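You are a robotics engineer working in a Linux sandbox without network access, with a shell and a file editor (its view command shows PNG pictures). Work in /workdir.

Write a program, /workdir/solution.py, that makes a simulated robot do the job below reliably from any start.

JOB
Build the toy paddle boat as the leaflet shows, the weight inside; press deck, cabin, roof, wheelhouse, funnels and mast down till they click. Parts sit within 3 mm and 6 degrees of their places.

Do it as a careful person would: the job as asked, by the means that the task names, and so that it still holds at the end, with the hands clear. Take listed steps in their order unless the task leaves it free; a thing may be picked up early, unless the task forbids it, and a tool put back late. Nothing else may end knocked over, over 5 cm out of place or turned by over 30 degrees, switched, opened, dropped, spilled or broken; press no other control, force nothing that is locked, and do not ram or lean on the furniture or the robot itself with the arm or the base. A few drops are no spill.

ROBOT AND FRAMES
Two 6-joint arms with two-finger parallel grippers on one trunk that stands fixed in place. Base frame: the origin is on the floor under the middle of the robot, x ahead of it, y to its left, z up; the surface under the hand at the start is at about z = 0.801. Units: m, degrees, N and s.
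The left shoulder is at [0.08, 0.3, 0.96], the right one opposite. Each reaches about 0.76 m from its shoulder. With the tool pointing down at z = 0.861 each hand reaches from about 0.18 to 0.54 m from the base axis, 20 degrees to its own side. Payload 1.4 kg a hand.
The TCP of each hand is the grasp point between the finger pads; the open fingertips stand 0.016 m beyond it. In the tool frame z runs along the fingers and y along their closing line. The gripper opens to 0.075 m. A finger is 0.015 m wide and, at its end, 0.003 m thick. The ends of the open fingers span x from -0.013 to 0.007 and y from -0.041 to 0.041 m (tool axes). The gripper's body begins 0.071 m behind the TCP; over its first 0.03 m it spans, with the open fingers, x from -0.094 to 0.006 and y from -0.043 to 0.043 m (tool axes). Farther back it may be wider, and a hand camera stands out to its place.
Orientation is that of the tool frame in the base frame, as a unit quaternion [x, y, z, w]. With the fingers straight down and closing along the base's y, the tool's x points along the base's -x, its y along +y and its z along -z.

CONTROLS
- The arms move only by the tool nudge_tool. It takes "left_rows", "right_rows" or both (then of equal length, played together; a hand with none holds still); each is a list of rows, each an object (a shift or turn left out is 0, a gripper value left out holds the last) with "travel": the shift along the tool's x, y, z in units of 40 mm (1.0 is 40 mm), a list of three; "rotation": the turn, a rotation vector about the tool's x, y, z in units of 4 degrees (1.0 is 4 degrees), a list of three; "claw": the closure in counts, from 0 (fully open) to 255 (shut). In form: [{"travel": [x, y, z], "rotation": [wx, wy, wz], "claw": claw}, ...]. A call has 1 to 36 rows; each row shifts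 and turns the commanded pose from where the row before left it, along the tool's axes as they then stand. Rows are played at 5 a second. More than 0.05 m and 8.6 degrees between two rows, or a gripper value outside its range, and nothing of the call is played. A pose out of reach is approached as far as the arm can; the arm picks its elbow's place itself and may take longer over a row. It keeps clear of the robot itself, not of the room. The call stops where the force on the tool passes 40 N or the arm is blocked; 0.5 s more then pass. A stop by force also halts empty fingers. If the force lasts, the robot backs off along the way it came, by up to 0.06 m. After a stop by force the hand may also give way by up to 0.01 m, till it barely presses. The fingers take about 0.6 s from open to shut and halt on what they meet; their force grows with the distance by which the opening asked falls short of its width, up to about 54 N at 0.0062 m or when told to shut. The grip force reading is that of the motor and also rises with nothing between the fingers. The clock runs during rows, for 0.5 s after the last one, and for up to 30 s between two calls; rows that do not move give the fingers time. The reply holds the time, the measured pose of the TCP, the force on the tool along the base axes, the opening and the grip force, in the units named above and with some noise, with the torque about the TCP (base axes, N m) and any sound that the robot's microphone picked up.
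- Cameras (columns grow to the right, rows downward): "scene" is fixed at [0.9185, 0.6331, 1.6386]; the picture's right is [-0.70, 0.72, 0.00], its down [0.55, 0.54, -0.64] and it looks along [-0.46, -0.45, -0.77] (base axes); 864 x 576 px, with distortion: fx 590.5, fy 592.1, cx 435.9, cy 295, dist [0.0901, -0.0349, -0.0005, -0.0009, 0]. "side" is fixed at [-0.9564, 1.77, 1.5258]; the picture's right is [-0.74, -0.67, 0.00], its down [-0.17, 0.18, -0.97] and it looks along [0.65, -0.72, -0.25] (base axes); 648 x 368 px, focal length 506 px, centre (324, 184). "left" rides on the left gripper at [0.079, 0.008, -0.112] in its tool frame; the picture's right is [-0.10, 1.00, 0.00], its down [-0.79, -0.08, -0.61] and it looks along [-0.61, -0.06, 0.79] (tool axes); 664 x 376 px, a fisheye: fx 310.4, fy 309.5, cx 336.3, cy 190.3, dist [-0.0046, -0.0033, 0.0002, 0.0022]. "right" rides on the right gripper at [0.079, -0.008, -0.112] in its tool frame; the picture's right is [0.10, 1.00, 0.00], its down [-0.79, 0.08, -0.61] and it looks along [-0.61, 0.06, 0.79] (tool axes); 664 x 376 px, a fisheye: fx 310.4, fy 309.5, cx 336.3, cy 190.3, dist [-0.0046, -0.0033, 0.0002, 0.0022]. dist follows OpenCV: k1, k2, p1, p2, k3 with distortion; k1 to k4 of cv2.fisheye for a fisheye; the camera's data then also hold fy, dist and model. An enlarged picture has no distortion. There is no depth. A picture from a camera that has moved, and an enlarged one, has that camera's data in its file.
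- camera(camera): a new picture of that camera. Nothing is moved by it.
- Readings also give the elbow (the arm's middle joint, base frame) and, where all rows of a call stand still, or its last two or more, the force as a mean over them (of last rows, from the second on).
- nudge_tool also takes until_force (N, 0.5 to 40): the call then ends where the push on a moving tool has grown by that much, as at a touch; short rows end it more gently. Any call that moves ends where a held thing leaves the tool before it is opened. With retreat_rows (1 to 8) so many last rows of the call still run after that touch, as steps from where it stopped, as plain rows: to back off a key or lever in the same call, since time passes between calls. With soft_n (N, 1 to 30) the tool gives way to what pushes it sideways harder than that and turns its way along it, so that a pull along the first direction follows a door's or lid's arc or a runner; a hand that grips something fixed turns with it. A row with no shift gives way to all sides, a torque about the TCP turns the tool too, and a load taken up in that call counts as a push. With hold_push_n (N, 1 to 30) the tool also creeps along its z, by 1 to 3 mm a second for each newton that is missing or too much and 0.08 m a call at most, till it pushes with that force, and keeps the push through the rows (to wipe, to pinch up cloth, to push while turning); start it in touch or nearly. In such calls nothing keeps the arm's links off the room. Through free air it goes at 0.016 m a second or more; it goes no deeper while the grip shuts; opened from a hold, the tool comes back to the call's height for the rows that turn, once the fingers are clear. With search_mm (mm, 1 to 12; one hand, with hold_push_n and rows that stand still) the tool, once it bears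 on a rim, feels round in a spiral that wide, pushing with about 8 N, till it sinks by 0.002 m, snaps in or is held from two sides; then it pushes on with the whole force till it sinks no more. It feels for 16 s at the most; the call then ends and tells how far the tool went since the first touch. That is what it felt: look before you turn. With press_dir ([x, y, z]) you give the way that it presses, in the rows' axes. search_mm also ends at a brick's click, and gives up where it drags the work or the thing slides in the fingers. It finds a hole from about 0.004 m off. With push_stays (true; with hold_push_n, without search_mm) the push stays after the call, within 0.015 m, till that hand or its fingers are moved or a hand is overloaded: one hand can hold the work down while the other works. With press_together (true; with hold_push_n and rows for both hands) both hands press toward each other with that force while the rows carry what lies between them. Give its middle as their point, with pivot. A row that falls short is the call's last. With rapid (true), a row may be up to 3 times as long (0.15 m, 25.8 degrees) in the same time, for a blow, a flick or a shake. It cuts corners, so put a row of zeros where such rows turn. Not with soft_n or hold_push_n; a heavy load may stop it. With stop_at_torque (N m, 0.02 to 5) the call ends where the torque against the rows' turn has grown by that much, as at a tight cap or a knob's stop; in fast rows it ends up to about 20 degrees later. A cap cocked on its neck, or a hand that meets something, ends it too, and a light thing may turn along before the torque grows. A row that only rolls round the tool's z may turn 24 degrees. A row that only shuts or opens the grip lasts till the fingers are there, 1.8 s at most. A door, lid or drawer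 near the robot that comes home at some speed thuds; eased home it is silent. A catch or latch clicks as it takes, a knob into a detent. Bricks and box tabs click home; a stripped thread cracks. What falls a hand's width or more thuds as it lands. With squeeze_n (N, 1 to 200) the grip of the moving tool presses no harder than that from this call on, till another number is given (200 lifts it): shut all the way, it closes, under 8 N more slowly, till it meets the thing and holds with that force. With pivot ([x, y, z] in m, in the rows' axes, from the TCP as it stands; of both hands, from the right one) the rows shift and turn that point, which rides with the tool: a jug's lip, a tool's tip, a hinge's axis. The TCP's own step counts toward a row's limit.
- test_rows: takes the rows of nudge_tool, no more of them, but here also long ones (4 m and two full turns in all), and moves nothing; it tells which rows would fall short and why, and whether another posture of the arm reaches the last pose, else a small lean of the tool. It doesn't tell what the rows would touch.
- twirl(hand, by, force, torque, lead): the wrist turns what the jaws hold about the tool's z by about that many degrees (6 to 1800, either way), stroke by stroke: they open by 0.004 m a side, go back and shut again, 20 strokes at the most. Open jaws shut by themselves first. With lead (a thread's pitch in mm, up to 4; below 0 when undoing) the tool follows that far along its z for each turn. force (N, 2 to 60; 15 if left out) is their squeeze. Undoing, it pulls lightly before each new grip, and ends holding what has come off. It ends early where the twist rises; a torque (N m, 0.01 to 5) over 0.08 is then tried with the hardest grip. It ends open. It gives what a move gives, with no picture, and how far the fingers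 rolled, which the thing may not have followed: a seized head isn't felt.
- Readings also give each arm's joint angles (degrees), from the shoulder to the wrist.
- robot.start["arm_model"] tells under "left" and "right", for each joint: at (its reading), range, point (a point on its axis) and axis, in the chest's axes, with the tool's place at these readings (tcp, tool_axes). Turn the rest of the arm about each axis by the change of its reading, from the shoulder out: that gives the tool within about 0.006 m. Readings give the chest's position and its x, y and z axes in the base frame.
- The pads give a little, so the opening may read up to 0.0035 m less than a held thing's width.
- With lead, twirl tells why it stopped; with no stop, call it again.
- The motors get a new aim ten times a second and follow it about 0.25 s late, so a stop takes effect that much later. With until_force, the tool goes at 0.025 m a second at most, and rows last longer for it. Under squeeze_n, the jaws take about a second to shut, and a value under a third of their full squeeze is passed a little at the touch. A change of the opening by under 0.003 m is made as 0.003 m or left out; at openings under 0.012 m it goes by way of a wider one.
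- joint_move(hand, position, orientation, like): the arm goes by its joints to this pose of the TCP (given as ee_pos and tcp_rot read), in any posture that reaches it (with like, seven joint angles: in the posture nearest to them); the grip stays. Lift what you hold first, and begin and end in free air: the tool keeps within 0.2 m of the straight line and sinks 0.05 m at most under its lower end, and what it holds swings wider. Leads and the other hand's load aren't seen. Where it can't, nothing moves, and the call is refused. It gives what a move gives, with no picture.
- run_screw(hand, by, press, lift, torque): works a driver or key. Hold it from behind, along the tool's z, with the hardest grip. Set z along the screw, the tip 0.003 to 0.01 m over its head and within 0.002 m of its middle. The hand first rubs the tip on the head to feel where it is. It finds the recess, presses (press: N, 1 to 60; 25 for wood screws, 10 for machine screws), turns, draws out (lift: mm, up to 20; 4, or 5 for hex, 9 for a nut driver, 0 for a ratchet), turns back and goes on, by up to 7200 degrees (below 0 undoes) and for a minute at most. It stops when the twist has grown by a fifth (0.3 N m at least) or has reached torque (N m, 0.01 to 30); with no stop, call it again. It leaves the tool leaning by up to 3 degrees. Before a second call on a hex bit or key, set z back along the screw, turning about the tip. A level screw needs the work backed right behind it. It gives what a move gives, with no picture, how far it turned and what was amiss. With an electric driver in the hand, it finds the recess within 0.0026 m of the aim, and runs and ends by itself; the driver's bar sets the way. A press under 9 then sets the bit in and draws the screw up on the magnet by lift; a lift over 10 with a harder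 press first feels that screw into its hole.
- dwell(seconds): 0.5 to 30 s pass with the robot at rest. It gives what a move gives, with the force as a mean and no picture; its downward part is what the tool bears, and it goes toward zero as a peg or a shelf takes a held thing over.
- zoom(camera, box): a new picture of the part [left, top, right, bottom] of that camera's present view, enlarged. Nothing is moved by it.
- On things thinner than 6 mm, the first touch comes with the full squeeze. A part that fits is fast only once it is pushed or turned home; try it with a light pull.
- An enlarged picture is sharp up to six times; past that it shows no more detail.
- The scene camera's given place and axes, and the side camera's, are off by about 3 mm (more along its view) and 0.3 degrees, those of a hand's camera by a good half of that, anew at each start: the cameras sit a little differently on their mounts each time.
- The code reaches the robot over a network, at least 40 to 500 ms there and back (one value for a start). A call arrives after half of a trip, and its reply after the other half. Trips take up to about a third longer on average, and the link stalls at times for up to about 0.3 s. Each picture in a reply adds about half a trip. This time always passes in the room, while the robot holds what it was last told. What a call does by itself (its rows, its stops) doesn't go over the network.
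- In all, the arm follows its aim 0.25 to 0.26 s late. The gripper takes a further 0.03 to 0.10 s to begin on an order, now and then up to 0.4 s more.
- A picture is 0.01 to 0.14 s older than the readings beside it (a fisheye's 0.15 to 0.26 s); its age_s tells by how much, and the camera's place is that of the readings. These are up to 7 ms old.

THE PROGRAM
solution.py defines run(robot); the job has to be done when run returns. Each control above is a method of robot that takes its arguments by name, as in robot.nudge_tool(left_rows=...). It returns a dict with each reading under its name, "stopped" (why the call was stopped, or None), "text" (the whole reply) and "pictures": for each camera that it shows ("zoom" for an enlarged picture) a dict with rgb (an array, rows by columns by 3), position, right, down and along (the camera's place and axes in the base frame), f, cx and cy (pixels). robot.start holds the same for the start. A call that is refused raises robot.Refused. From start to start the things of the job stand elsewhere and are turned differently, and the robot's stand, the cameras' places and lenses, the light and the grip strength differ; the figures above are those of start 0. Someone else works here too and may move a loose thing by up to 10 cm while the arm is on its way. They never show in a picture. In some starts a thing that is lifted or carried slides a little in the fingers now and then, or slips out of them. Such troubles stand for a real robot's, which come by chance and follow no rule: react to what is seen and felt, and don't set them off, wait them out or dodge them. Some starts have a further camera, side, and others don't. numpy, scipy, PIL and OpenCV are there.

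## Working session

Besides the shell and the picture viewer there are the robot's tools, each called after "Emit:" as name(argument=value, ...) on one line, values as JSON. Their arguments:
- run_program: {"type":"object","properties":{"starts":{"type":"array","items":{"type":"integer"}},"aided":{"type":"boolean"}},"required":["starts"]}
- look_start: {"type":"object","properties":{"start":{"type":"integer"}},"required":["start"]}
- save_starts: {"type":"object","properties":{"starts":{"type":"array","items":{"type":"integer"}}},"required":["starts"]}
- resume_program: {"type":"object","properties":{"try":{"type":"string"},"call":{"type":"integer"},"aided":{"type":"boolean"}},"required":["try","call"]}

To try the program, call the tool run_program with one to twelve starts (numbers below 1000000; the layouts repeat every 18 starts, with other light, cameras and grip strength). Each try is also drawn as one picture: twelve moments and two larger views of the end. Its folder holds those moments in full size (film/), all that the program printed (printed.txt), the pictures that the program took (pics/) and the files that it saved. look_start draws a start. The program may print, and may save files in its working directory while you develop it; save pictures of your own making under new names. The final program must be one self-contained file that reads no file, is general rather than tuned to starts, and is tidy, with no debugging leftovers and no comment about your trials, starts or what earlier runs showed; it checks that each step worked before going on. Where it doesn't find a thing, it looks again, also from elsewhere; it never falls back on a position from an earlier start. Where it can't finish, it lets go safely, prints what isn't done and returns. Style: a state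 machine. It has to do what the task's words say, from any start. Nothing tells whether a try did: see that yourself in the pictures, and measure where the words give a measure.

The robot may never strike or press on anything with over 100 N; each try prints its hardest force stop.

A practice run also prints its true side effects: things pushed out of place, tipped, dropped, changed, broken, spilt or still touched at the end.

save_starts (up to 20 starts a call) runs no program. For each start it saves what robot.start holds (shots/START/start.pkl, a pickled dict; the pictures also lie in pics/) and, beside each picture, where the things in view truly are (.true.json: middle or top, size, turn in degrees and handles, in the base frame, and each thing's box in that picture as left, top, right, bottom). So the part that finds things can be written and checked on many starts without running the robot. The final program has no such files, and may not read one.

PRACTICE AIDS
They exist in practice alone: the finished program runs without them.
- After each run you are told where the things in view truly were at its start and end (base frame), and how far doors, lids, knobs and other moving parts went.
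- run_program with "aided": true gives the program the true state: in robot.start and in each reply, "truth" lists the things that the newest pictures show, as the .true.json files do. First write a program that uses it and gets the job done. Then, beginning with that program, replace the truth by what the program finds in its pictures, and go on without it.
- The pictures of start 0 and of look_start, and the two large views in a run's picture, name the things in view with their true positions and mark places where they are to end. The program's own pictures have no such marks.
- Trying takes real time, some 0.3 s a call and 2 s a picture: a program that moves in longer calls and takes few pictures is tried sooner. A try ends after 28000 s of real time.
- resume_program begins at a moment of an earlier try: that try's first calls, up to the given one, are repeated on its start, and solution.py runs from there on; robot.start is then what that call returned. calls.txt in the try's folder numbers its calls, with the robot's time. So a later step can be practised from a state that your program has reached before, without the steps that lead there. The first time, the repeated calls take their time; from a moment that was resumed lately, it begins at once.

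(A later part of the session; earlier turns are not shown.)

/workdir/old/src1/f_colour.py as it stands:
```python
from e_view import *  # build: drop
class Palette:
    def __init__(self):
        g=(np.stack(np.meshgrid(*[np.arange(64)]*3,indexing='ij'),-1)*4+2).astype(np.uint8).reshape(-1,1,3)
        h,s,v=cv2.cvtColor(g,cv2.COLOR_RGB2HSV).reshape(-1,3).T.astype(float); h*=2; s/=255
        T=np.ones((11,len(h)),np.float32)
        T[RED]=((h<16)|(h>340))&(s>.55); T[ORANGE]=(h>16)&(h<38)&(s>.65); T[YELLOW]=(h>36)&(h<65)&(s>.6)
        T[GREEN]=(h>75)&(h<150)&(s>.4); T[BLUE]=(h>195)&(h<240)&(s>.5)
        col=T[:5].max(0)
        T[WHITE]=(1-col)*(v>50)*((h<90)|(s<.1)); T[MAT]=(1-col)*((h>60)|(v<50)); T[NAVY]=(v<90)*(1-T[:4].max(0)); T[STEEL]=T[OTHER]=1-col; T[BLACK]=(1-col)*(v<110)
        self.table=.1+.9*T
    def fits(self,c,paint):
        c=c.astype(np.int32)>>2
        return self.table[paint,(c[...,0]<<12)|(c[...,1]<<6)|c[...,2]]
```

```bash
cd /workdir && cat src/n_machine.py src/k_world.py
```

```text
from m_rig import *  # build: drop


# ----------------------------------------------------------------------------
# The state machine
# ----------------------------------------------------------------------------

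class State(Enum):
    SURVEY = auto()
    CHOOSE = auto()
    SEARCH = auto()
    FETCH = auto()
    SET_DOWN = auto()
    FIT = auto()
    PRESS = auto()
    CHECK = auto()
    RECOVER = auto()
    INSPECT = auto()
    GIVE_UP = auto()
    FINISH = auto()
    END = auto()


AFTER_SETBACK = {State.PRESS: State.CHECK, State.INSPECT: State.FINISH, State.GIVE_UP: State.FINISH, State.FINISH: State.END}
STAND_OFF, NUDGED = 0.045, spread([2, 2, 0.5], [1, 1, 3])
MOST_ATTEMPTS, MOST_PRESSES, MOST_INSPECTIONS = 12, 3, 3


def backed_off(tool, by=STAND_OFF):
    return shifted(tool, -by * tool[:3, 2])


class Builder:
    """Each state is the method of that name, and returns the next state."""

    def __init__(self, robot):
        self.world = World(robot.start)
        self.rig = Rig(robot, self.world)
        self.part = self.transfer = None
        self.attempts = self.inspections = 0
        self.shunned, self.eyes, self.sought = [], [], set()

    @property
    def lost(self):
        """The missing parts that have not been searched for yet."""
        return [part for part in self.world.missing if part not in self.sought]

    def run(self):
        state = State.SURVEY
        while state is not State.END:
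            trace(state.name, self.part and nm(self.part))  # dev
            try:
                state = getattr(self, state.name.lower())()
            except (Setback, self.rig.robot.Refused) as setback:
                trace("SETBACK", setback)  # dev
                print(f"Setback: {setback}")
                state = AFTER_SETBACK.get(state, State.RECOVER)
        self.report()

    def survey(self):
        """Gauge the cameras, find the board and look along it for the parts."""
        world, rig = self.world, self.rig
        if not world.has_board:
            for arm in world.arms:
                rig.slide(arm, shifted(arm.hand.pose, Z * max(0, 1.0 - arm.hand.pose[2, 3])), 0.03)
                rig.follow(arm, np.linspace(arm.aim, lookout(arm, (-8, 20, -25)[self.attempts % 3]), 8)[1:])
                world.gauge_camera(arm, rig.snap(arm, arm.hand.pose[:3, 3], 0.055))
            views = [rig.snap(arm, apply(arm.camera.pose, (0, -0.5, 1)), 2) for arm in world.arms]
            if not world.locate_board(views):
                raise Setback("the work board is not in view")
            self.spot_all(world.missing[:5], SURE)
        for y in (0.12, 0.37, -0.12, -0.37):
            self.look_over(apply(world.board.pose, (0, y, 0)), 0.18)
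        self.spot_all(world.missing, SURE)
        self.confirm(world.missing)
        return State.CHOOSE

    def look_over(self, point, radius, distances=(0.3, 0.36, 0.45)):
        """Look down on a place, with an empty hand if possible and else with the nearer one; returns the outlines seen."""
        world, rig = self.world, self.rig
        for arm in sorted(world.arms, key=lambda arm: bool(arm.held) + length(point - arm_base(arm.name))):
            other = world.other(arm)
            if not other.held and length(other.hand.pose[:3, 3] - point) < 0.3:
                rig.park(other)
            seen_through = [part for part in world.known if radius > 0.1 or length(part.centre - point) < 0.01]
            if rig.aim_camera(arm, point, radius / 2, distances, (45, 57, 69), seen_through, [arm.camera.pose[:3, 3], point - X]):
                return rig.look([arm], point, radius)
        return []

    def spot_all(self, parts, least):
        return [part for part in parts if self.world.spot(part, self.world.album, least)]

    def confirm(self, parts):
        """Take a close look at whatever may be one of these missing parts."""
        hints = self.spot_all(parts, HINT)
        for part in hints:
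            self.world.forget(part)
        for part in hints:
            self.look_over(part.centre, part.shape.radius + 0.05, (0.22, 0.28, 0.36))
            self.spot_all([part], DOUBTFUL)

    def choose(self):
        """Take the leaflet's first open step, and plan the next carry for it."""
        world = self.world
        part = next((part for part in world.parts[1:] if not part.done), None)
        if part is None:
            return State.INSPECT
        if part is not self.part:
            self.part, self.shunned, self.attempts = part, [], 0
        self.attempts += 1
        if self.attempts > MOST_ATTEMPTS:
            return State.GIVE_UP
        self.sought -= {part, world.hull}
        if self.lost:
            return State.SEARCH
        transfer = next_transfer(world, part, self.shunned)
        if transfer is None:
            world.forget(part)
            return State.GIVE_UP if world.holder else State.CHOOSE
        self.transfer = transfer
        trace("  PLAN", nm(transfer.part), transfer.arm.name, "cost %.1f width %.0f" % (transfer.cost, transfer.grip.width / MM), "to", nm(transfer.onto), np.degrees(np.arccos([-(T @ transfer.grasp)[2, 2] * .9999 for T in (transfer.part.pose, transfer.goal)])), np.array([transfer.opening_before, transfer.opening_after]) / MM)  # dev
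        return self.carry() if world.holder else State.FETCH

    def carry(self):
        return State.SET_DOWN if self.transfer.onto is self.world.board else State.FIT

    def search(self):
        """Look for a missing part where it was last seen, then all along the board."""
        world = self.world
        part = self.lost[0]
        self.sought.add(part)
        world.album.clear()
        places = [apply(world.board.pose, (0, y + RANDOM.uniform(-0.03, 0.03), 0)) for y in np.linspace(-0.4, 0.4, 5)]
        for place in sorted(places, key=lambda place: length(place - part.centre)):
            self.look_over(place, 0.18)
            if not self.spot_all([part], SURE):
                self.confirm([part])
            if world.knows(part):
                break
        else:
            self.spot_all([part], LIKELY)
        self.spot_all(world.missing, SURE)
        self.sought &= set(world.missing)
        return State.CHOOSE

    def identify(self, part, edges):
        """Spot a loose part anew if it shows poorly. The more attempts have failed, the less is asked of it."""
        world, shown = self.world, agreement(edges_of(part, edges))
        least = DOUBTFUL if self.attempts < 5 else ABSENT
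        if shown < SURE and part.parent in (world.board, None):
            if not world.spot(part, world.album[-1:], max(shown, least, LIKELY)) and shown < least:
                world.forget(part)

    def fetch(self):
        """Come up to the part, looking at it twice on the way, grip it and lift it."""
        world, rig, transfer = self.world, self.rig, self.transfer
        arm, part = transfer.arm, transfer.part
        planned = part.pose @ transfer.grasp
        rig.set_opening(arm, transfer.opening_before)
        rig.travel(arm, arm.nearest_joints(backed_off(planned)))
        world.belief.loosen(part, NUDGED)
        for margin, distances in ((0.06, (0.03, 0.018)), (0.025, (0.008, 0))):
            self.identify(part, rig.look([arm], part.centre, part.shape.radius + margin))
            if not world.knows(part) or part.kind.distance(part.pose, planned @ inverse(transfer.grasp), spread(12, 12)) > 1:
                trace("  MOVED", mmdeg(difference(part.pose @ transfer.grasp, planned)))  # dev
                rig.withdraw(arm, backed_off(planned))
                return State.CHOOSE
            for distance in distances:
                rig.ease(arm, backed_off(part.pose @ transfer.grasp, distance))
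        miss = rig.settle(arm, part.pose @ transfer.grasp)
        trace("  grasp miss", mmdeg(miss))  # dev
        self.shunned.append(planned)
        if max(*abs(miss[:2]), miss[2]) > 4 * MM:
            raise Setback(f"something keeps the hand from the {part.kind.name}")
        rig.set_opening(arm, 0)
        if not transfer.grip.fits(arm.width):
            raise Setback(f"the fingers missed the {part.kind.name}")
        arm.held = part
        in_hand = nudged(np.eye(4), miss * (1, 0, 1, 0, 1, 0)) @ inverse(transfer.grasp)
        world.place(part, arm.hand.pose @ in_hand, arm.hand, spread([1.5, 0.7, 1.5], 2.5))
        if part.presses and transfer.onto is part.support and part.is_near_seat(spread(5, 12)):
            self.eyes = [arm]
            rig.listen()
            return State.PRESS
        rig.withdraw(arm, shifted(arm.hand.pose, Z * 0.035))
        return self.carry()

    def over(self, height):
        """The tool's pose with the held part so high above its goal."""
        if not self.world.knows(self.transfer.onto):
            raise Setback("the boat is not where it was")
        return shifted(self.transfer.goal, Z * height) @ inverse(self.transfer.part.local)

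    def let_go(self):
        transfer, arm = self.transfer, self.transfer.arm
        self.rig.set_opening(arm, transfer.opening_after)
        arm.held = None
        self.world.place(transfer.part, transfer.goal, transfer.onto, spread(1.5, 3))
        self.rig.withdraw(arm, backed_off(arm.hand.pose))

    def set_down(self):
        """Put the held part on a free place on the board."""
        rig, part, arm = self.rig, self.transfer.part, self.transfer.arm
        rig.travel(arm, arm.nearest_joints(self.over(0.025)))
        rig.look([arm], part.centre, 0.15)
        if self.lost:
            return State.CHOOSE
        for height in (12, 4):
            rig.ease(arm, self.over(height * MM))
        rig.slide(arm, self.over(-2 * MM), 0.002)
        self.let_go()
        rig.look([arm], part.centre, part.shape.radius + 0.05)
        return State.CHOOSE

    def fit(self):
        """Line the held part up over its seat, watched by both hands' cameras, and slide it on."""
        world, rig, transfer = self.world, self.rig, self.transfer
        arm, part = transfer.arm, transfer.part
        kind, other = part.kind, world.other(arm)
        rig.travel(arm, arm.nearest_joints(self.over(kind.depth + 0.03)))
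        mouth, radius = transfer.goal[:3, 3] + Z * kind.depth, part.shape.radius + 0.025
        watched = rig.aim_camera(other, mouth + Z * 0.012, 0.012, (0.2, 0.26, 0.33, 0.42), (15, 25, 35, 50), [part], [arm.camera.pose[:3, 3]])
        self.eyes = [arm, other] if watched else [arm]
        world.belief.loosen(part, spread([2, 0.3, 2], [1, 4, 1]))
        for _ in range(3):
            rig.look(self.eyes, mouth, 0.12)
            trace("  in hand", mmdeg(difference(part.local, inverse(transfer.grasp))))  # dev
            if kind.distance(part.local, inverse(transfer.grasp), spread(7, 9)) > 1:
                return State.CHOOSE
            for height in (18, 12):
                rig.ease(arm, self.over(kind.depth + height * MM))
            rig.look(self.eyes, mouth + Z * 0.015, radius)
            for height in (7, 3):
                rig.ease(arm, self.over(kind.depth + height * MM))
            rig.look(self.eyes, mouth + Z * 0.01, radius)
            miss = difference(part.pose, shifted(transfer.goal, Z * kind.depth))
            trace("  above", mmdeg(miss))  # dev
            if length(miss[:2]) < 2.5 * MM and rig.feel_in(arm, self.over(kind.depth - 7.5 * MM)):
                rig.listen()
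                rig.lower(arm, self.over(kind.drop or 3 * MM))
                trace("  down", mmdeg(difference(part.pose, transfer.goal)))  # dev
                return State.PRESS if kind.clicks else State.CHECK
            trace("  AGAIN", mmdeg(difference(part.pose, shifted(transfer.goal, Z * kind.depth))))  # dev
            rig.withdraw(arm, self.over(kind.depth + 0.03))
            world.belief.loosen(part, spread(1, 2))
            world.belief.loosen(world.hull, NUDGED)
        self.shunned.append(self.over(kind.drop))
        raise Setback(f"the {kind.name} does not go onto its seat")

    def press(self):
        """Press the held part down till it clicks. If something pops loose, ease the part up and press anew."""
        world, rig, arm = self.world, self.rig, self.transfer.arm
        self.part.presses += 1
        room, wound = Room(world, arm), arm.q + FIRM_PUSH * wind_up(arm.name, arm.q)
        if room.arm_gap(wound) < min(0.03, room.arm_gap(wound, False)):
            rig.park(world.other(arm))
            self.eyes = [arm]
        rig.push_down(arm)
        self.part.clicked = rig.snapped and not rig.popped
        for _ in range(2):
            if rig.popped:
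                rig.listen()
                rig.withdraw(arm, self.over(3 * MM))
                rig.push_down(arm)
                self.part.clicked = not rig.popped
        return State.CHECK

    def check(self):
        """Let go, and see whether the part sits as it should."""
        part = self.part
        self.let_go()
        edges = edges_of(part, self.rig.look(self.eyes, part.centre, part.shape.radius + 0.04))
        trace("  CHECKED", nm(part), part.clicked, "%.2f" % agreement(edges), mmdeg(difference(part.pose, self.transfer.goal)), true_place(part))  # dev
        seated = self.world.knows(part) and agreement(edges) > LIKELY and part.is_near_seat(SEATED)
        part.done = part.clicked or seated and (part.presses >= MOST_PRESSES or not part.kind.clicks)
        if part.clicked:
            self.world.place(part, self.transfer.goal, part.support, spread(0.4, 0.7))
        return State.CHOOSE

    def recover(self):
        """Draw the hand back from whatever it met, and see whether it still holds its part."""
        world, rig = self.world, self.rig
        self.attempts += 1
        if self.attempts > MOST_ATTEMPTS:
            return State.GIVE_UP
        if self.transfer is None:
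            return State.SURVEY
        arm, grip, part = self.transfer.arm, self.transfer.grip, self.transfer.part
        rig.send(arm, [{}] * 3)
        if arm.held and grip.fits(arm.width):
            rig.withdraw(arm, shifted(arm.hand.pose, Z * 0.02))
            return State.CHOOSE
        if arm.held:
            arm.held = None
            world.forget(part)
        rig.set_opening(arm, self.transfer.opening_before)
        rig.withdraw(arm, backed_off(arm.hand.pose))
        return State.CHOOSE

    def inspect(self):
        """Look over both ends of the finished boat; a part that has left its seat is an open step again."""
        world = self.world
        self.inspections += 1
        loose = [part for part in world.parts[2:] if not part.clicked]
        for part in loose:
            part.done = False
            world.belief.loosen(part, spread(1, 2))
        for x in (BOW_PEG, STERN_PEG):
            self.look_over(apply(world.hull.pose, (x * MM, 0, 0.07)), 0.09, (0.22, 0.28, 0.36))
        for part in loose:
            part.done = part.parent is part.support and part.is_near_seat(1.2 * SEATED)
            trace("  INSPECTED", nm(part), part.done, true_place(part))  # dev
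        return State.FINISH if all(part.done for part in loose) or self.inspections >= MOST_INSPECTIONS else State.CHOOSE

    def give_up(self):
        """Put down what is still held: on a free place if one is in reach, else on whatever lies under it."""
        world, arm = self.world, self.world.holder
        self.transfer = arm and GripPlanner(world, arm.held, []).by_the_board(lambda place: 0)
        if self.transfer:
            self.set_down()
        return State.FINISH

    def finish(self):
        """Take the hands clear."""
        for arm in self.world.arms:
            if arm.held:
                self.rig.unload(arm)
        for arm in self.world.arms if self.world.has_board else []:
            self.rig.park(arm)
        return State.END

    def report(self):
        parts = self.world.parts[1:]
        faults = [f"the {part.kind.name} is not on its seat" for part in parts if not part.done]
        faults += [f"the {part.kind.name} was not heard to click" for part in parts if part.done and part.kind.clicks > part.clicked]
        print(f"Not done: {'; '.join(faults)}." if faults else "The boat is built.")


def run(robot):
    Builder(robot).run()
from j_arm import *  # build: drop


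# ----------------------------------------------------------------------------
# What the robot knows of its work place
# ----------------------------------------------------------------------------

SURE, DOUBTFUL, LIKELY, ABSENT, HINT = 0.55, 0.42, 0.33, 0.25, 0.2
EASIEST_FIRST = [HULL, DECK, ROOF, WHEEL, CABIN, WHEELHOUSE, FUNNEL, RING, MAST, FLAG, WEIGHT]


class World:
    def __init__(self, start):
        self.belief = Belief()
        self.arms = [Arm(name, self.belief, start) for name in SIDE]
        self.board = Frame(np.eye(4), shape=board_shape())
        self.fixtures = [Frame(np.eye(4), self.board, shape) for shape in fixture_shapes()]
        self.backdrop = Frame(np.eye(4), self.board, backdrop_shape())
        self.hull = Part(HULL)
        self.parts = [self.hull]
        for kind, support, seat in LEAFLET:
            self.parts.append(Part(kind, next(part for part in self.parts if part.kind is support), seat))
        self.album = []

    @property
    def has_board(self):
        return self.board in self.belief.slots

    def knows(self, part):
        return not isinstance(part.lineage()[-1], Part)

    @property
    def known(self):
        return [part for part in self.parts if self.knows(part)]

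    @property
    def loose(self):
        """The known parts that are not yet built in; the hull is always among them."""
        return [part for part in self.known if not part.done]

    @property
    def missing(self):
        return [part for kind in EASIEST_FIRST for part in self.parts if part.kind is kind and part.parent is None]

    @property
    def holder(self):
        return next((arm for arm in self.arms if arm.held), None)

    def with_riders(self, part):
        return [body for body in self.parts if part in body.lineage()]

    def kind_of(self, part):
        """What the part is like with all that sits on it."""
        return joined_kind(self.with_riders(part)) if self.with_riders(part)[1:] else part.kind

    def other(self, arm):
        return self.arms[arm is self.arms[0]]

    def place(self, part, where, parent, sigma):
        part.put(where, parent)
        self.belief.reset(part, sigma)

    def view(self, arm, picture):
        arm.read_picture(picture)
        TR["arm"] = arm.name  # dev
        other = self.other(arm)
        return View(picture, arm.camera, [arm.hand, *arm.fingers, other.hand, *other.fingers, *other.links(other.q)])

    def gauge_camera(self, arm, view):
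        """Find how the camera sits on its mount from where it shows its own fingers."""
        fit(self.belief, [view], arm.fingers, [])
        trace_look(self, [view], []); trace("mount", mmdeg(difference(arm.camera.local, arm.mount)))  # dev

    def locate_board(self, views):
        where = find_board(views, self.board)
        if where is not None:
            self.board.local = where
            self.belief.reset(self.board, spread([15, 25, 10], [0.01, 0.01, 3]))
            self.update(views)
        return self.has_board

    def unsettle(self, part):
        self.belief.loosen(part, spread([5, 5, 1.5], [3, 3, 10]) if part.parent is self.board else spread(4, 9))

    def forget(self, part):
        if all(arm.held is not part for arm in self.arms):
            part.put(part.pose, None)

    def fit(self, views):
        bodies = [self.board, *self.known]
        return fit(self.belief, views, bodies, bodies)

    def arms_amiss(self, edges, least):
        """The arms whose camera shows several things where they shouldn't be, and fewer where they should."""
        amiss = []
        for arm in self.arms:
            seen = [outline for outline in edges if outline.view.frame is arm.camera and arm.hand not in outline.body.lineage()]
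            things = [edges_of(part, seen) for part in self.loose] + [[outline] for outline in seen if outline.body is self.board]
            wrong = [agreement(thing) < least for thing in things if sum(outline.border.sum() for outline in thing) > 15]
            if sum(wrong) > max(1, len(wrong) / 2):
                amiss.append(arm)
        return amiss

    def parts_amiss(self, edges, least):
        """The parts that don't show as they should. The less there is to see of one, the worse that has to be."""
        seen = {part: min(showing(edges_of(part, edges)) / 50, 1) for part in self.loose}
        return [part for part in self.loose if seen[part] > 0.5 and agreement(edges_of(part, edges)) < least * seen[part]]

    def update(self, views):
        """Bring arms, board and known parts into line with new views; returns the outlines.

        Where nothing shows as it should, the arm gets more freedom. A part that doesn't show as it should gets
        more freedom, and if that doesn't help it is looked for anew.
        """
        for arm in self.arms:
            arm.predict()
        self.belief.loosen(self.board, spread([0.4, 0.4, 0.02], [0, 0, 0.05]))
        for part in self.known:
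            self.belief.loosen(part, spread([0.6, 0.6, 0.1], [0.1, 0.1, 0.6]) if part.parent is self.board else spread(0.12, 0.2))
        before, edges = self.belief.save(), self.fit(views)
        for find, least, remedy in ((self.arms_amiss, DOUBTFUL, Arm.unsettle), (self.parts_amiss, DOUBTFUL, self.unsettle),
                                    (self.parts_amiss, ABSENT, self.forget)):
            if amiss := find(edges, least):
                trace("   amiss", [p.name if p in self.arms else (nm(p), round(agreement(edges_of(p, edges)), 2)) for p in amiss])  # dev
                self.belief.restore(before)
                for each in amiss:
                    remedy(each)
                before, edges = self.belief.save(), self.fit(views)
        trace_look(self, views, edges)  # dev
        self.album = self.album[-6:] + [view.freeze(self.board) for view in views]
        return edges

    def spot(self, part, views, least):
        """Look for a loose part in the views, and take note of it if it shows well enough."""
        bodies = [self.board, *self.fixtures, *[body for body in self.known if body not in self.with_riders(part)]]
        sighting = find_part(self.kind_of(part), views, self.board, bodies)
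        trace("  spot", nm(part), sighting and ("%.2f" % sighting.quality, (inverse(self.board.pose) @ sighting.pose)[:3, 3] / MM, sighting.pose[2, :3]))  # dev
        if sighting is None or sighting.quality < least:
            return None
        self.place(part, part.kind.nearest(sighting.pose, part.pose), self.board, sighting.sigma)
        return sighting
```

```bash
cd /workdir && cat src/m_rig.py src/g_fit.py
```

```text
from l_plan import *  # build: drop


# ----------------------------------------------------------------------------
# Moving the arms and taking pictures
# ----------------------------------------------------------------------------

ROW_TRAVEL, ROW_TURN, MOST_ROWS = 0.04, 4 * DEG, 36
SQUEEZE, PUSHES, MOST_TRIM = 40, (9, 15, 20, 25, 30, 34), spread([8, 8, 12], 1.5)


class Setback(Exception):
    """A move or a step did not come out as it should."""


def lookout(arm, outwards=-8):
    """A high posture from which the hand's camera has the counter in view."""
    return np.radians([outwards * SIDE[arm.name], 8, 72, 85, 0, 0])


def rows_through(arm, aims):
    """The rows that take the command through these postures, rounded as the robot plays them, and where they leave it."""
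    rows, sent = [], arm.sent
    for target in forward(arm.name, aims)[0]:
        for step in straight(sent, target, 0.045):
            change = inverse(sent) @ step
            shift, angles = (change[:3, 3] / MM).round(1) * MM, (turn_vector(change[:3, :3]) / DEG).round(1) * DEG
            rows.append({"travel": (shift / ROW_TRAVEL).tolist(), "rotation": (angles / ROW_TURN).tolist()})
            sent = sent @ pose(turn(angles), shift)
    return rows, sent


class Rig:
    def __init__(self, robot, world):
        self.robot, self.world = robot, world
        self.snapped = self.popped = False

    def send(self, arm, rows, **options):
        cut_short = False
        for first in range(0, len(rows), MOST_ROWS):
            try:
                reply = self.robot.nudge_tool(**{f"{arm.name}_rows": rows[first:first + MOST_ROWS]}, **options)
            except self.robot.Refused:
                arm.halt()
                raise
            for each in self.world.arms:
                each.read(reply)
            heard = str(reply.get("heard"))
            snapped, popped = "snap" in heard or "click" in heard, "pop" in heard
            self.snapped, self.popped = self.snapped or snapped, popped or self.popped and not snapped
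            cut_short |= "short by" in reply["text"]
            if reply["stopped"]:
                arm.halt()
                raise Setback(f"the {arm.name} arm was {reply['stopped']}")
        if cut_short:
            arm.halt()

    def listen(self):
        """From now on, note whether a part snaps home, and whether one pops loose after that."""
        self.snapped = self.popped = False

    def command(self, arm, aims, **options):
        """Send the arm's command through these postures, and let the arm come to rest."""
        aims = np.clip(aims, JOINT_LOW, JOINT_HIGH)
        (rows, arm.sent), arm.aim = rows_through(arm, aims), aims[-1]
        self.send(arm, rows + [{}], **options)

    def allows(self, arm, aims):
        return "short by" not in self.robot.test_rows(**{f"{arm.name}_rows": rows_through(arm, aims)[0]})["text"]

    def follow(self, arm, way):
        arm.target, arm.trim = way[-1], np.zeros(6)
        self.command(arm, way)

    def lead(self, arm, tools):
        """Take the tool through these poses, leading it by the arm's trim."""
        way = arm.nearest_joints(tools)
        arm.target = way[-1]
        self.command(arm, solve_joints(arm.name, nudged(forward(arm.name, way)[0], arm.trim))[0])
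        trace("      move", arm.name, len(way), "miss", mmdeg(difference(arm.tool(arm.q), tools[-1])), "trim", mmdeg(arm.trim), "F", arm.force)  # dev

    def slide(self, arm, tool, pitch=0.008):
        """Take the tool straight to a pose, by so many metres a row."""
        self.lead(arm, straight(arm.tool(arm.target), tool, pitch))

    def ease(self, arm, tool):
        """A step through free air. The joints trail alike while they keep going one way, so the lag is the next trim."""
        self.slide(arm, tool, 0.003)
        lag = difference(*forward(arm.name, [arm.aim, arm.q])[0])
        arm.trim = np.clip(0.2 * arm.trim + 0.8 * lag, -MOST_TRIM, MOST_TRIM)

    def settle(self, arm, tool):
        """Lead the tool on while it stays short of a pose; returns the step that is left, in the tool's axes."""
        for tries_left in (2, 1, 0):
            miss = difference(inverse(arm.hand.pose) @ tool, np.eye(4))
            if not tries_left or miss[2] < 1.3 * MM and length(miss[:2]) < 2.2 * MM:
                return miss
            self.ease(arm, tool)

    def feel_in(self, arm, tool):
        """Take the tool down to a pose; where what it holds lands on a rim, stir till it sinks. Tells whether it did."""
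        self.slide(arm, tool, 0.0025)
        for radius in (1.8 * MM, 2.8 * MM, 3.8 * MM, None):
            miss = (arm.hand.pose - tool)[:3, 3]
            if miss[2] < 3 * MM or not radius:
                return miss[2] < 3 * MM
            trace("  stir", miss / MM, arm.force)  # dev
            arm.trim[:3] -= np.r_[0.7 * miss[:2], MM]
            self.lead(arm, shifted(tool, np.vstack([level(circle(radius, sides=9), 0), np.zeros(3)])))

    def lower(self, arm, tool):
        """Take the tool down to a pose, leading it on while it stays short; returns how far above the pose it ends."""
        for lead in (4 * MM, 3 * MM, 0):
            self.slide(arm, tool, 0.0025)
            above = (arm.hand.pose - tool)[2, 3]
            if above < 1.5 * MM:
                break
            arm.trim[2] -= min(above, lead)
        return above

    def withdraw(self, arm, tool):
        """Take the tool up to a pose; on the way up it trails lower than on the way down."""
        arm.trim = spread([0, 0, 5], 0)
        self.slide(arm, tool)

    def push_down(self, arm):
        """Press down, harder by steps, till it clicks. The soft joints are wound up so as not to push sideways."""
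        relaxed, top = arm.aim, arm.hand.pose[:3, 3]
        for force in PUSHES:
            lead = wind_up(arm.name, arm.q + arm.errors)
            force = min(force, MOST_WIND_UP / abs(lead).max())
            aims = np.linspace(arm.aim, np.clip(arm.q + force * lead, JOINT_LOW, JOINT_HIGH), 4)[1:]
            if self.snapped or not self.allows(arm, aims):
                break
            self.command(arm, aims, squeeze_n=max(SQUEEZE, 2 * force))
            trace("      pushed %.0f" % force, arm.force, (arm.hand.pose[:3, 3] - top) / MM, "lead %.0f" % (force * abs(lead).max() / DEG))  # dev
            if force not in PUSHES or length(arm.hand.pose[:3, 3] - top) > (8 + 0.6 * force) * MM:
                break
        self.command(arm, np.linspace(arm.aim, relaxed, 6)[1:])

    def set_opening(self, arm, opening):
        if abs(arm.width - opening) > 2 * MM:
            self.send(arm, [{"claw": round(255 * (1 - opening / OPEN))}], squeeze_n=SQUEEZE)
            trace("      opening", opening / MM, arm.width / MM)  # dev
        if arm.width < opening - 5 * MM:
            self.send(arm, [{}] * 3)
            self.send(arm, [{"claw": round(255 * (1 - (arm.width - MM) / OPEN))}])

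    def unload(self, arm):
        """Lower what the hand holds till it rests on something, and let go of it."""
        for _ in range(60):
            goal = shifted(arm.tool(arm.target), -Z * 6 * MM)
            self.slide(arm, goal)
            if (arm.hand.pose - goal)[2, 3] > 5 * MM:
                break
        self.set_opening(arm, min(arm.width + 0.012, OPEN))
        part, arm.held = arm.held, None
        self.world.place(part, part.pose, self.world.board, spread(5, 10))
        self.withdraw(arm, shifted(arm.hand.pose, Z * 0.05))

    def travel(self, arm, goal):
        """Take the arm to a posture by a free way; the other arm makes room if it has to."""
        room, other = Room(self.world, arm), self.world.other(arm)
        way, shortfall = route(room, goal)
        if shortfall or arm.held is self.world.hull or room.arm_gap(goal) < min(0.05, room.arm_gap(goal, False)):
            self.park(other)
            way, shortfall = route(Room(self.world, arm), goal)
        trace("    travel", arm.name, goal / DEG, "shortfall %.1f" % (shortfall / MM))  # dev
        if shortfall > 8 * MM:
            raise Setback(f"there is no free way for the {arm.name} arm")
        self.follow(arm, way)

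    def park(self, arm):
        if abs(arm.q - lookout(arm, 30)).max() > 5 * DEG:
            self.follow(arm, route(Room(self.world, arm), lookout(arm, 30))[0])

    def snap(self, arm, point, radius):
        picture = self.robot.zoom(camera=arm.name, box=arm.box_round(point, radius))["pictures"]["zoom"]
        return self.world.view(arm, picture)

    def look(self, arms, point, radius):
        return self.world.update([self.snap(arm, point, radius) for arm in arms])

    def aim_camera(self, arm, point, radius, distances, elevations, but=(), unlike=()):
        """Bring the hand's camera where it has a ball in view, from another side than the given eyes; False if it can't."""
        world, room, other = self.world, Room(self.world, arm), self.world.other(arm)
        postures, eyes = viewpoints(room, point, distances, elevations)
        screens = [other.hand, *other.fingers, *other.links(other.q), *[part for part in world.known if part not in but]]
        hidden = np.mean([cast(spot, eyes - spot, screens)[0] < 1 for spot in point + radius * directions(10)], 0)
        costs = 4 * hidden + 0.25 * abs(postures - arm.q).max(1) + 3 * np.linalg.norm(eyes - point, axis=1)
        costs += 60 * np.maximum(np.minimum(0.055, room.arm_gap(postures, False)) - room.arm_gap(postures), 0)
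        for eye in unlike:
            costs += 1.5 * (unit(eyes - point) @ unit(eye - point)) ** 2
        free = (postures[k] for k in np.argsort(costs)[:150] if room.gap(postures[k]) > 0.02)
        for posture in itertools.islice(free, 4):
            way, shortfall = route(room, posture)
            if not shortfall:
                trace("    aim", arm.name, posture / DEG, "of", len(postures))  # dev
                self.follow(arm, way)
                return True
        trace("    NO VIEWPOINT", arm.name, len(postures))  # dev
        return False
from f_view import *  # build: drop


# ----------------------------------------------------------------------------
# Fitting the edges of the models to pictures
# ----------------------------------------------------------------------------

FINEST_REACH, LEAST_FIRST_REACH, NEAR = 0.5 * MM, 4 * MM, 0.33


class Outline:
    """The edges of one body that should show in one view, and where the picture has them."""

    def __init__(self, view, body, bodies):
        self.view, self.body = view, body
        shape = body.shape
        eye = apply(inverse(body.pose), view.eye)
        facing = (shape.normals @ eye > shape.offsets)[shape.edge_faces]
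        self.index = np.flatnonzero((facing[:, 0] != facing[:, 1]) | (facing[:, 0] & shape.edge_sharp))
        pixels, depth, across, run = self.place()
        keep = np.flatnonzero(view.holds(pixels, 4) & (depth > 0.03))
        if len(keep):
            covered = np.cumsum(run[keep])
            keep = keep[np.diff(covered // max(3, covered[-1] / 200), prepend=0) > 0]
            pixels, aside = pixels[keep], 0.4 * across[keep]
            reach, paint = view.cast(np.vstack([pixels - aside, pixels + aside]), bodies)
            reach, paint = reach.reshape(2, -1), paint.reshape(2, -1)
            shown = reach.max(0) > depth[keep] - MM
            keep, self.paints, self.behind = keep[shown], paint[:, shown], (reach > reach[::-1])[:, shown]
            self.paints[self.paints == STEEL] = MIRROR
            self.border = (self.paints[0] != self.paints[1]) | (self.paints[0] == MIRROR)
        self.index = self.index[keep]

    def place(self):
        """Pixel, depth, unit normal and length in pixels of each piece of edge."""
        where, shape = self.body.pose, self.body.shape
        self.points = apply(where, shape.edge_points[self.index])
        ends = self.points + shape.edge_runs[self.index] @ where[:3, :3].T
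        (pixels, ends), (depth, _) = self.view.project(np.stack([self.points, ends]))
        return pixels, depth, unit(ends - pixels)[:, ::-1] * (1, -1), np.linalg.norm(ends - pixels, axis=1)

    def match(self, reach):
        """Look across each piece of edge, up to reach metres, for the step in colour that suits it best."""
        view = self.view
        pixels, depth, across, _ = self.place()
        self.scale = view.focal / depth
        span = max(reach * self.scale.mean(), 2.0)
        stride = max(1.0, span / 20)
        count = int(span / stride) + 5
        steps = np.arange(-count, count + 1) * stride
        line = pixels[:, None] + steps[:, None] * across[:, None]
        strip = np.concatenate([line + k * across[:, None, ::-1] * (1, -1) for k in (-1.5, 0, 1.5)])
        colours = cv2.remap(view.rgb, strip.astype(np.float32), None, cv2.INTER_LINEAR, borderMode=cv2.BORDER_REPLICATE)
        colours = colours.reshape(3, len(pixels), -1, 3).mean(0, dtype=np.float32)
        slope, steps = np.linalg.norm(colours[:, 3:-1] - colours[:, 1:-3], axis=2), steps[3:-3]
        before, here, after = slope[:, :-2], slope[:, 1:-1], slope[:, 2:]
        floor = 4 + 0.04 * colours[:, 3:-3].max(2)
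        codes = colour_codes(colours * view.gain)
        codes = np.array([[codes[:, :-6], codes[:, 6:]], [codes[:, 1:-5], codes[:, 5:-1]]])
        like, swapped = (LIKENESS[paints[..., None], codes] for paints in (self.paints, self.paints[::-1]))
        fits = 0.1 + 0.9 * np.maximum(like, 0.7 * (self.behind & self.border)[..., None] * (1 - swapped)).max(0)
        merit = here**2 / (here**2 + floor**2) * fits.prod(0) * ((here >= before) & (here > after))
        nearness = 1 / (1 + (steps / span) ** 2)
        best = (np.arange(len(pixels)), np.argmax(merit * nearness**2 * here**0.3, 1))
        before, here, after = before[best], here[best], after[best]
        peak = np.clip((after - before) / np.maximum(4 * here - 2 * (before + after), 1e-6), -1, 1)
        self.found = pixels + (steps[best[1]] + stride * peak)[:, None] * across
        self.across, self.merit, self.span = across, merit[best], span
        self.trust = self.merit * np.where(self.border, 1, (self.paints[0] != BLACK) * (0.4 if reach < 2.5 * MM else 0.05))

    def derivative(self, belief):
        """The slots of the frames that move these edges in the picture, and how far each step moves each piece."""
        _, depth, across, _ = self.place()
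        camera = self.view.frame.pose
        local = apply(inverse(camera), self.points)
        pull = np.c_[across, -(across * local[:, :2]).sum(1) / depth] @ camera[:3, :3].T
        carriers, holders = self.body.lineage(), self.view.frame.lineage()
        slots, columns = [], []
        for frame in carriers + holders:
            sign = (frame in carriers) - (frame in holders)
            if sign and frame in belief.slots:
                axes = np.eye(3) if frame.parent is None else frame.parent.pose[:3, :3]
                columns += [sign * pull @ axes, sign * np.cross(self.points - frame.pose[:3, 3], pull) @ axes]
                slots.append(belief.slots[frame])
        return np.concatenate(slots), np.hstack(columns)

    def doubt(self, belief):
        """How far the edges may lie from where they are believed, in metres."""
        slots, derivative = self.derivative(belief)
        return math.sqrt((derivative @ belief.covariance[np.ix_(slots, slots)] * derivative).sum(1).mean())

    def misses(self):
        return ((self.place()[0] - self.found) * self.across).sum(1)

    def agreement(self):
        """For each piece of edge, from 0 to 1, how well the picture shows it where it should be."""
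        slack = np.maximum(0.9, 0.35 * MM * self.scale)
        return self.merit * np.exp(-0.5 * (self.misses() / slack) ** 2)


def fit(belief, views, targets, bodies):
    """Move the belief's frames till the targets' edges lie on the pictures' edges; returns the outlines."""
    stiffness = np.linalg.inv(belief.covariance)
    system, total, reaches, edges, widest = stiffness, np.zeros(len(stiffness)), {}, [], math.inf
    for stage in range(12):
        if stage > 2 and widest < 1.5 * FINEST_REACH:
            break
        if stage < 2 or widest > 2 * MM:
            edges = [Outline(view, body, bodies) for view in views for body in targets]
            edges = [outline for outline in edges if len(outline.index) >= 4]
        widest = 0
        for outline in edges:
            key = outline.view, outline.body
            reaches[key] = reaches.get(key) or max(2.5 * outline.doubt(belief), LEAST_FIRST_REACH)
            reach = max(reaches[key] * 0.55**stage, FINEST_REACH)
            outline.match(reach)
            widest = max(widest, reach)
        for tolerance in (0.8, 0.35):
            system, slope = stiffness.copy(), stiffness @ total
            for outline in edges:
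                miss, (slots, derivative) = outline.misses(), outline.derivative(belief)
                noise = ((0.15 * outline.span / outline.scale) ** 2 + (0.1 * MM) ** 2) * (1 + len(miss) / 20)
                weight = outline.trust / (1 + (miss / (tolerance * outline.span)) ** 2) ** 2 / noise
                system[np.ix_(slots, slots)] += derivative.T @ (derivative * weight[:, None])
                slope[slots] += derivative.T @ (miss / outline.scale * weight)
            step = np.linalg.solve(system, -slope)
            total += step
            for frame, slot in belief.slots.items():
                frame.move(step[slot])
    covariance = np.linalg.inv(system)
    belief.covariance = (covariance + covariance.T) / 2
    return edges


def showing(edges):
    """How many pieces of border should show from near by."""
    return sum(outline.border.sum() for outline in edges
               if length(outline.view.eye - outline.body.centre) < NEAR + 2 * outline.body.shape.radius)


def agreement(edges):
    """From 0 to 1, how well the pictures bear out the edges. Those within one paint often show faintly."""
    found = sum(outline.agreement() @ np.where(outline.border, 1, 0.6) for outline in edges)
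    return found / (4 + sum(np.where(outline.border, 1, 0.35).sum() for outline in edges))


def edges_of(body, edges):
    """The outlines of a body and of all that rides on it."""
    return [outline for outline in edges if body in outline.body.lineage()]
```

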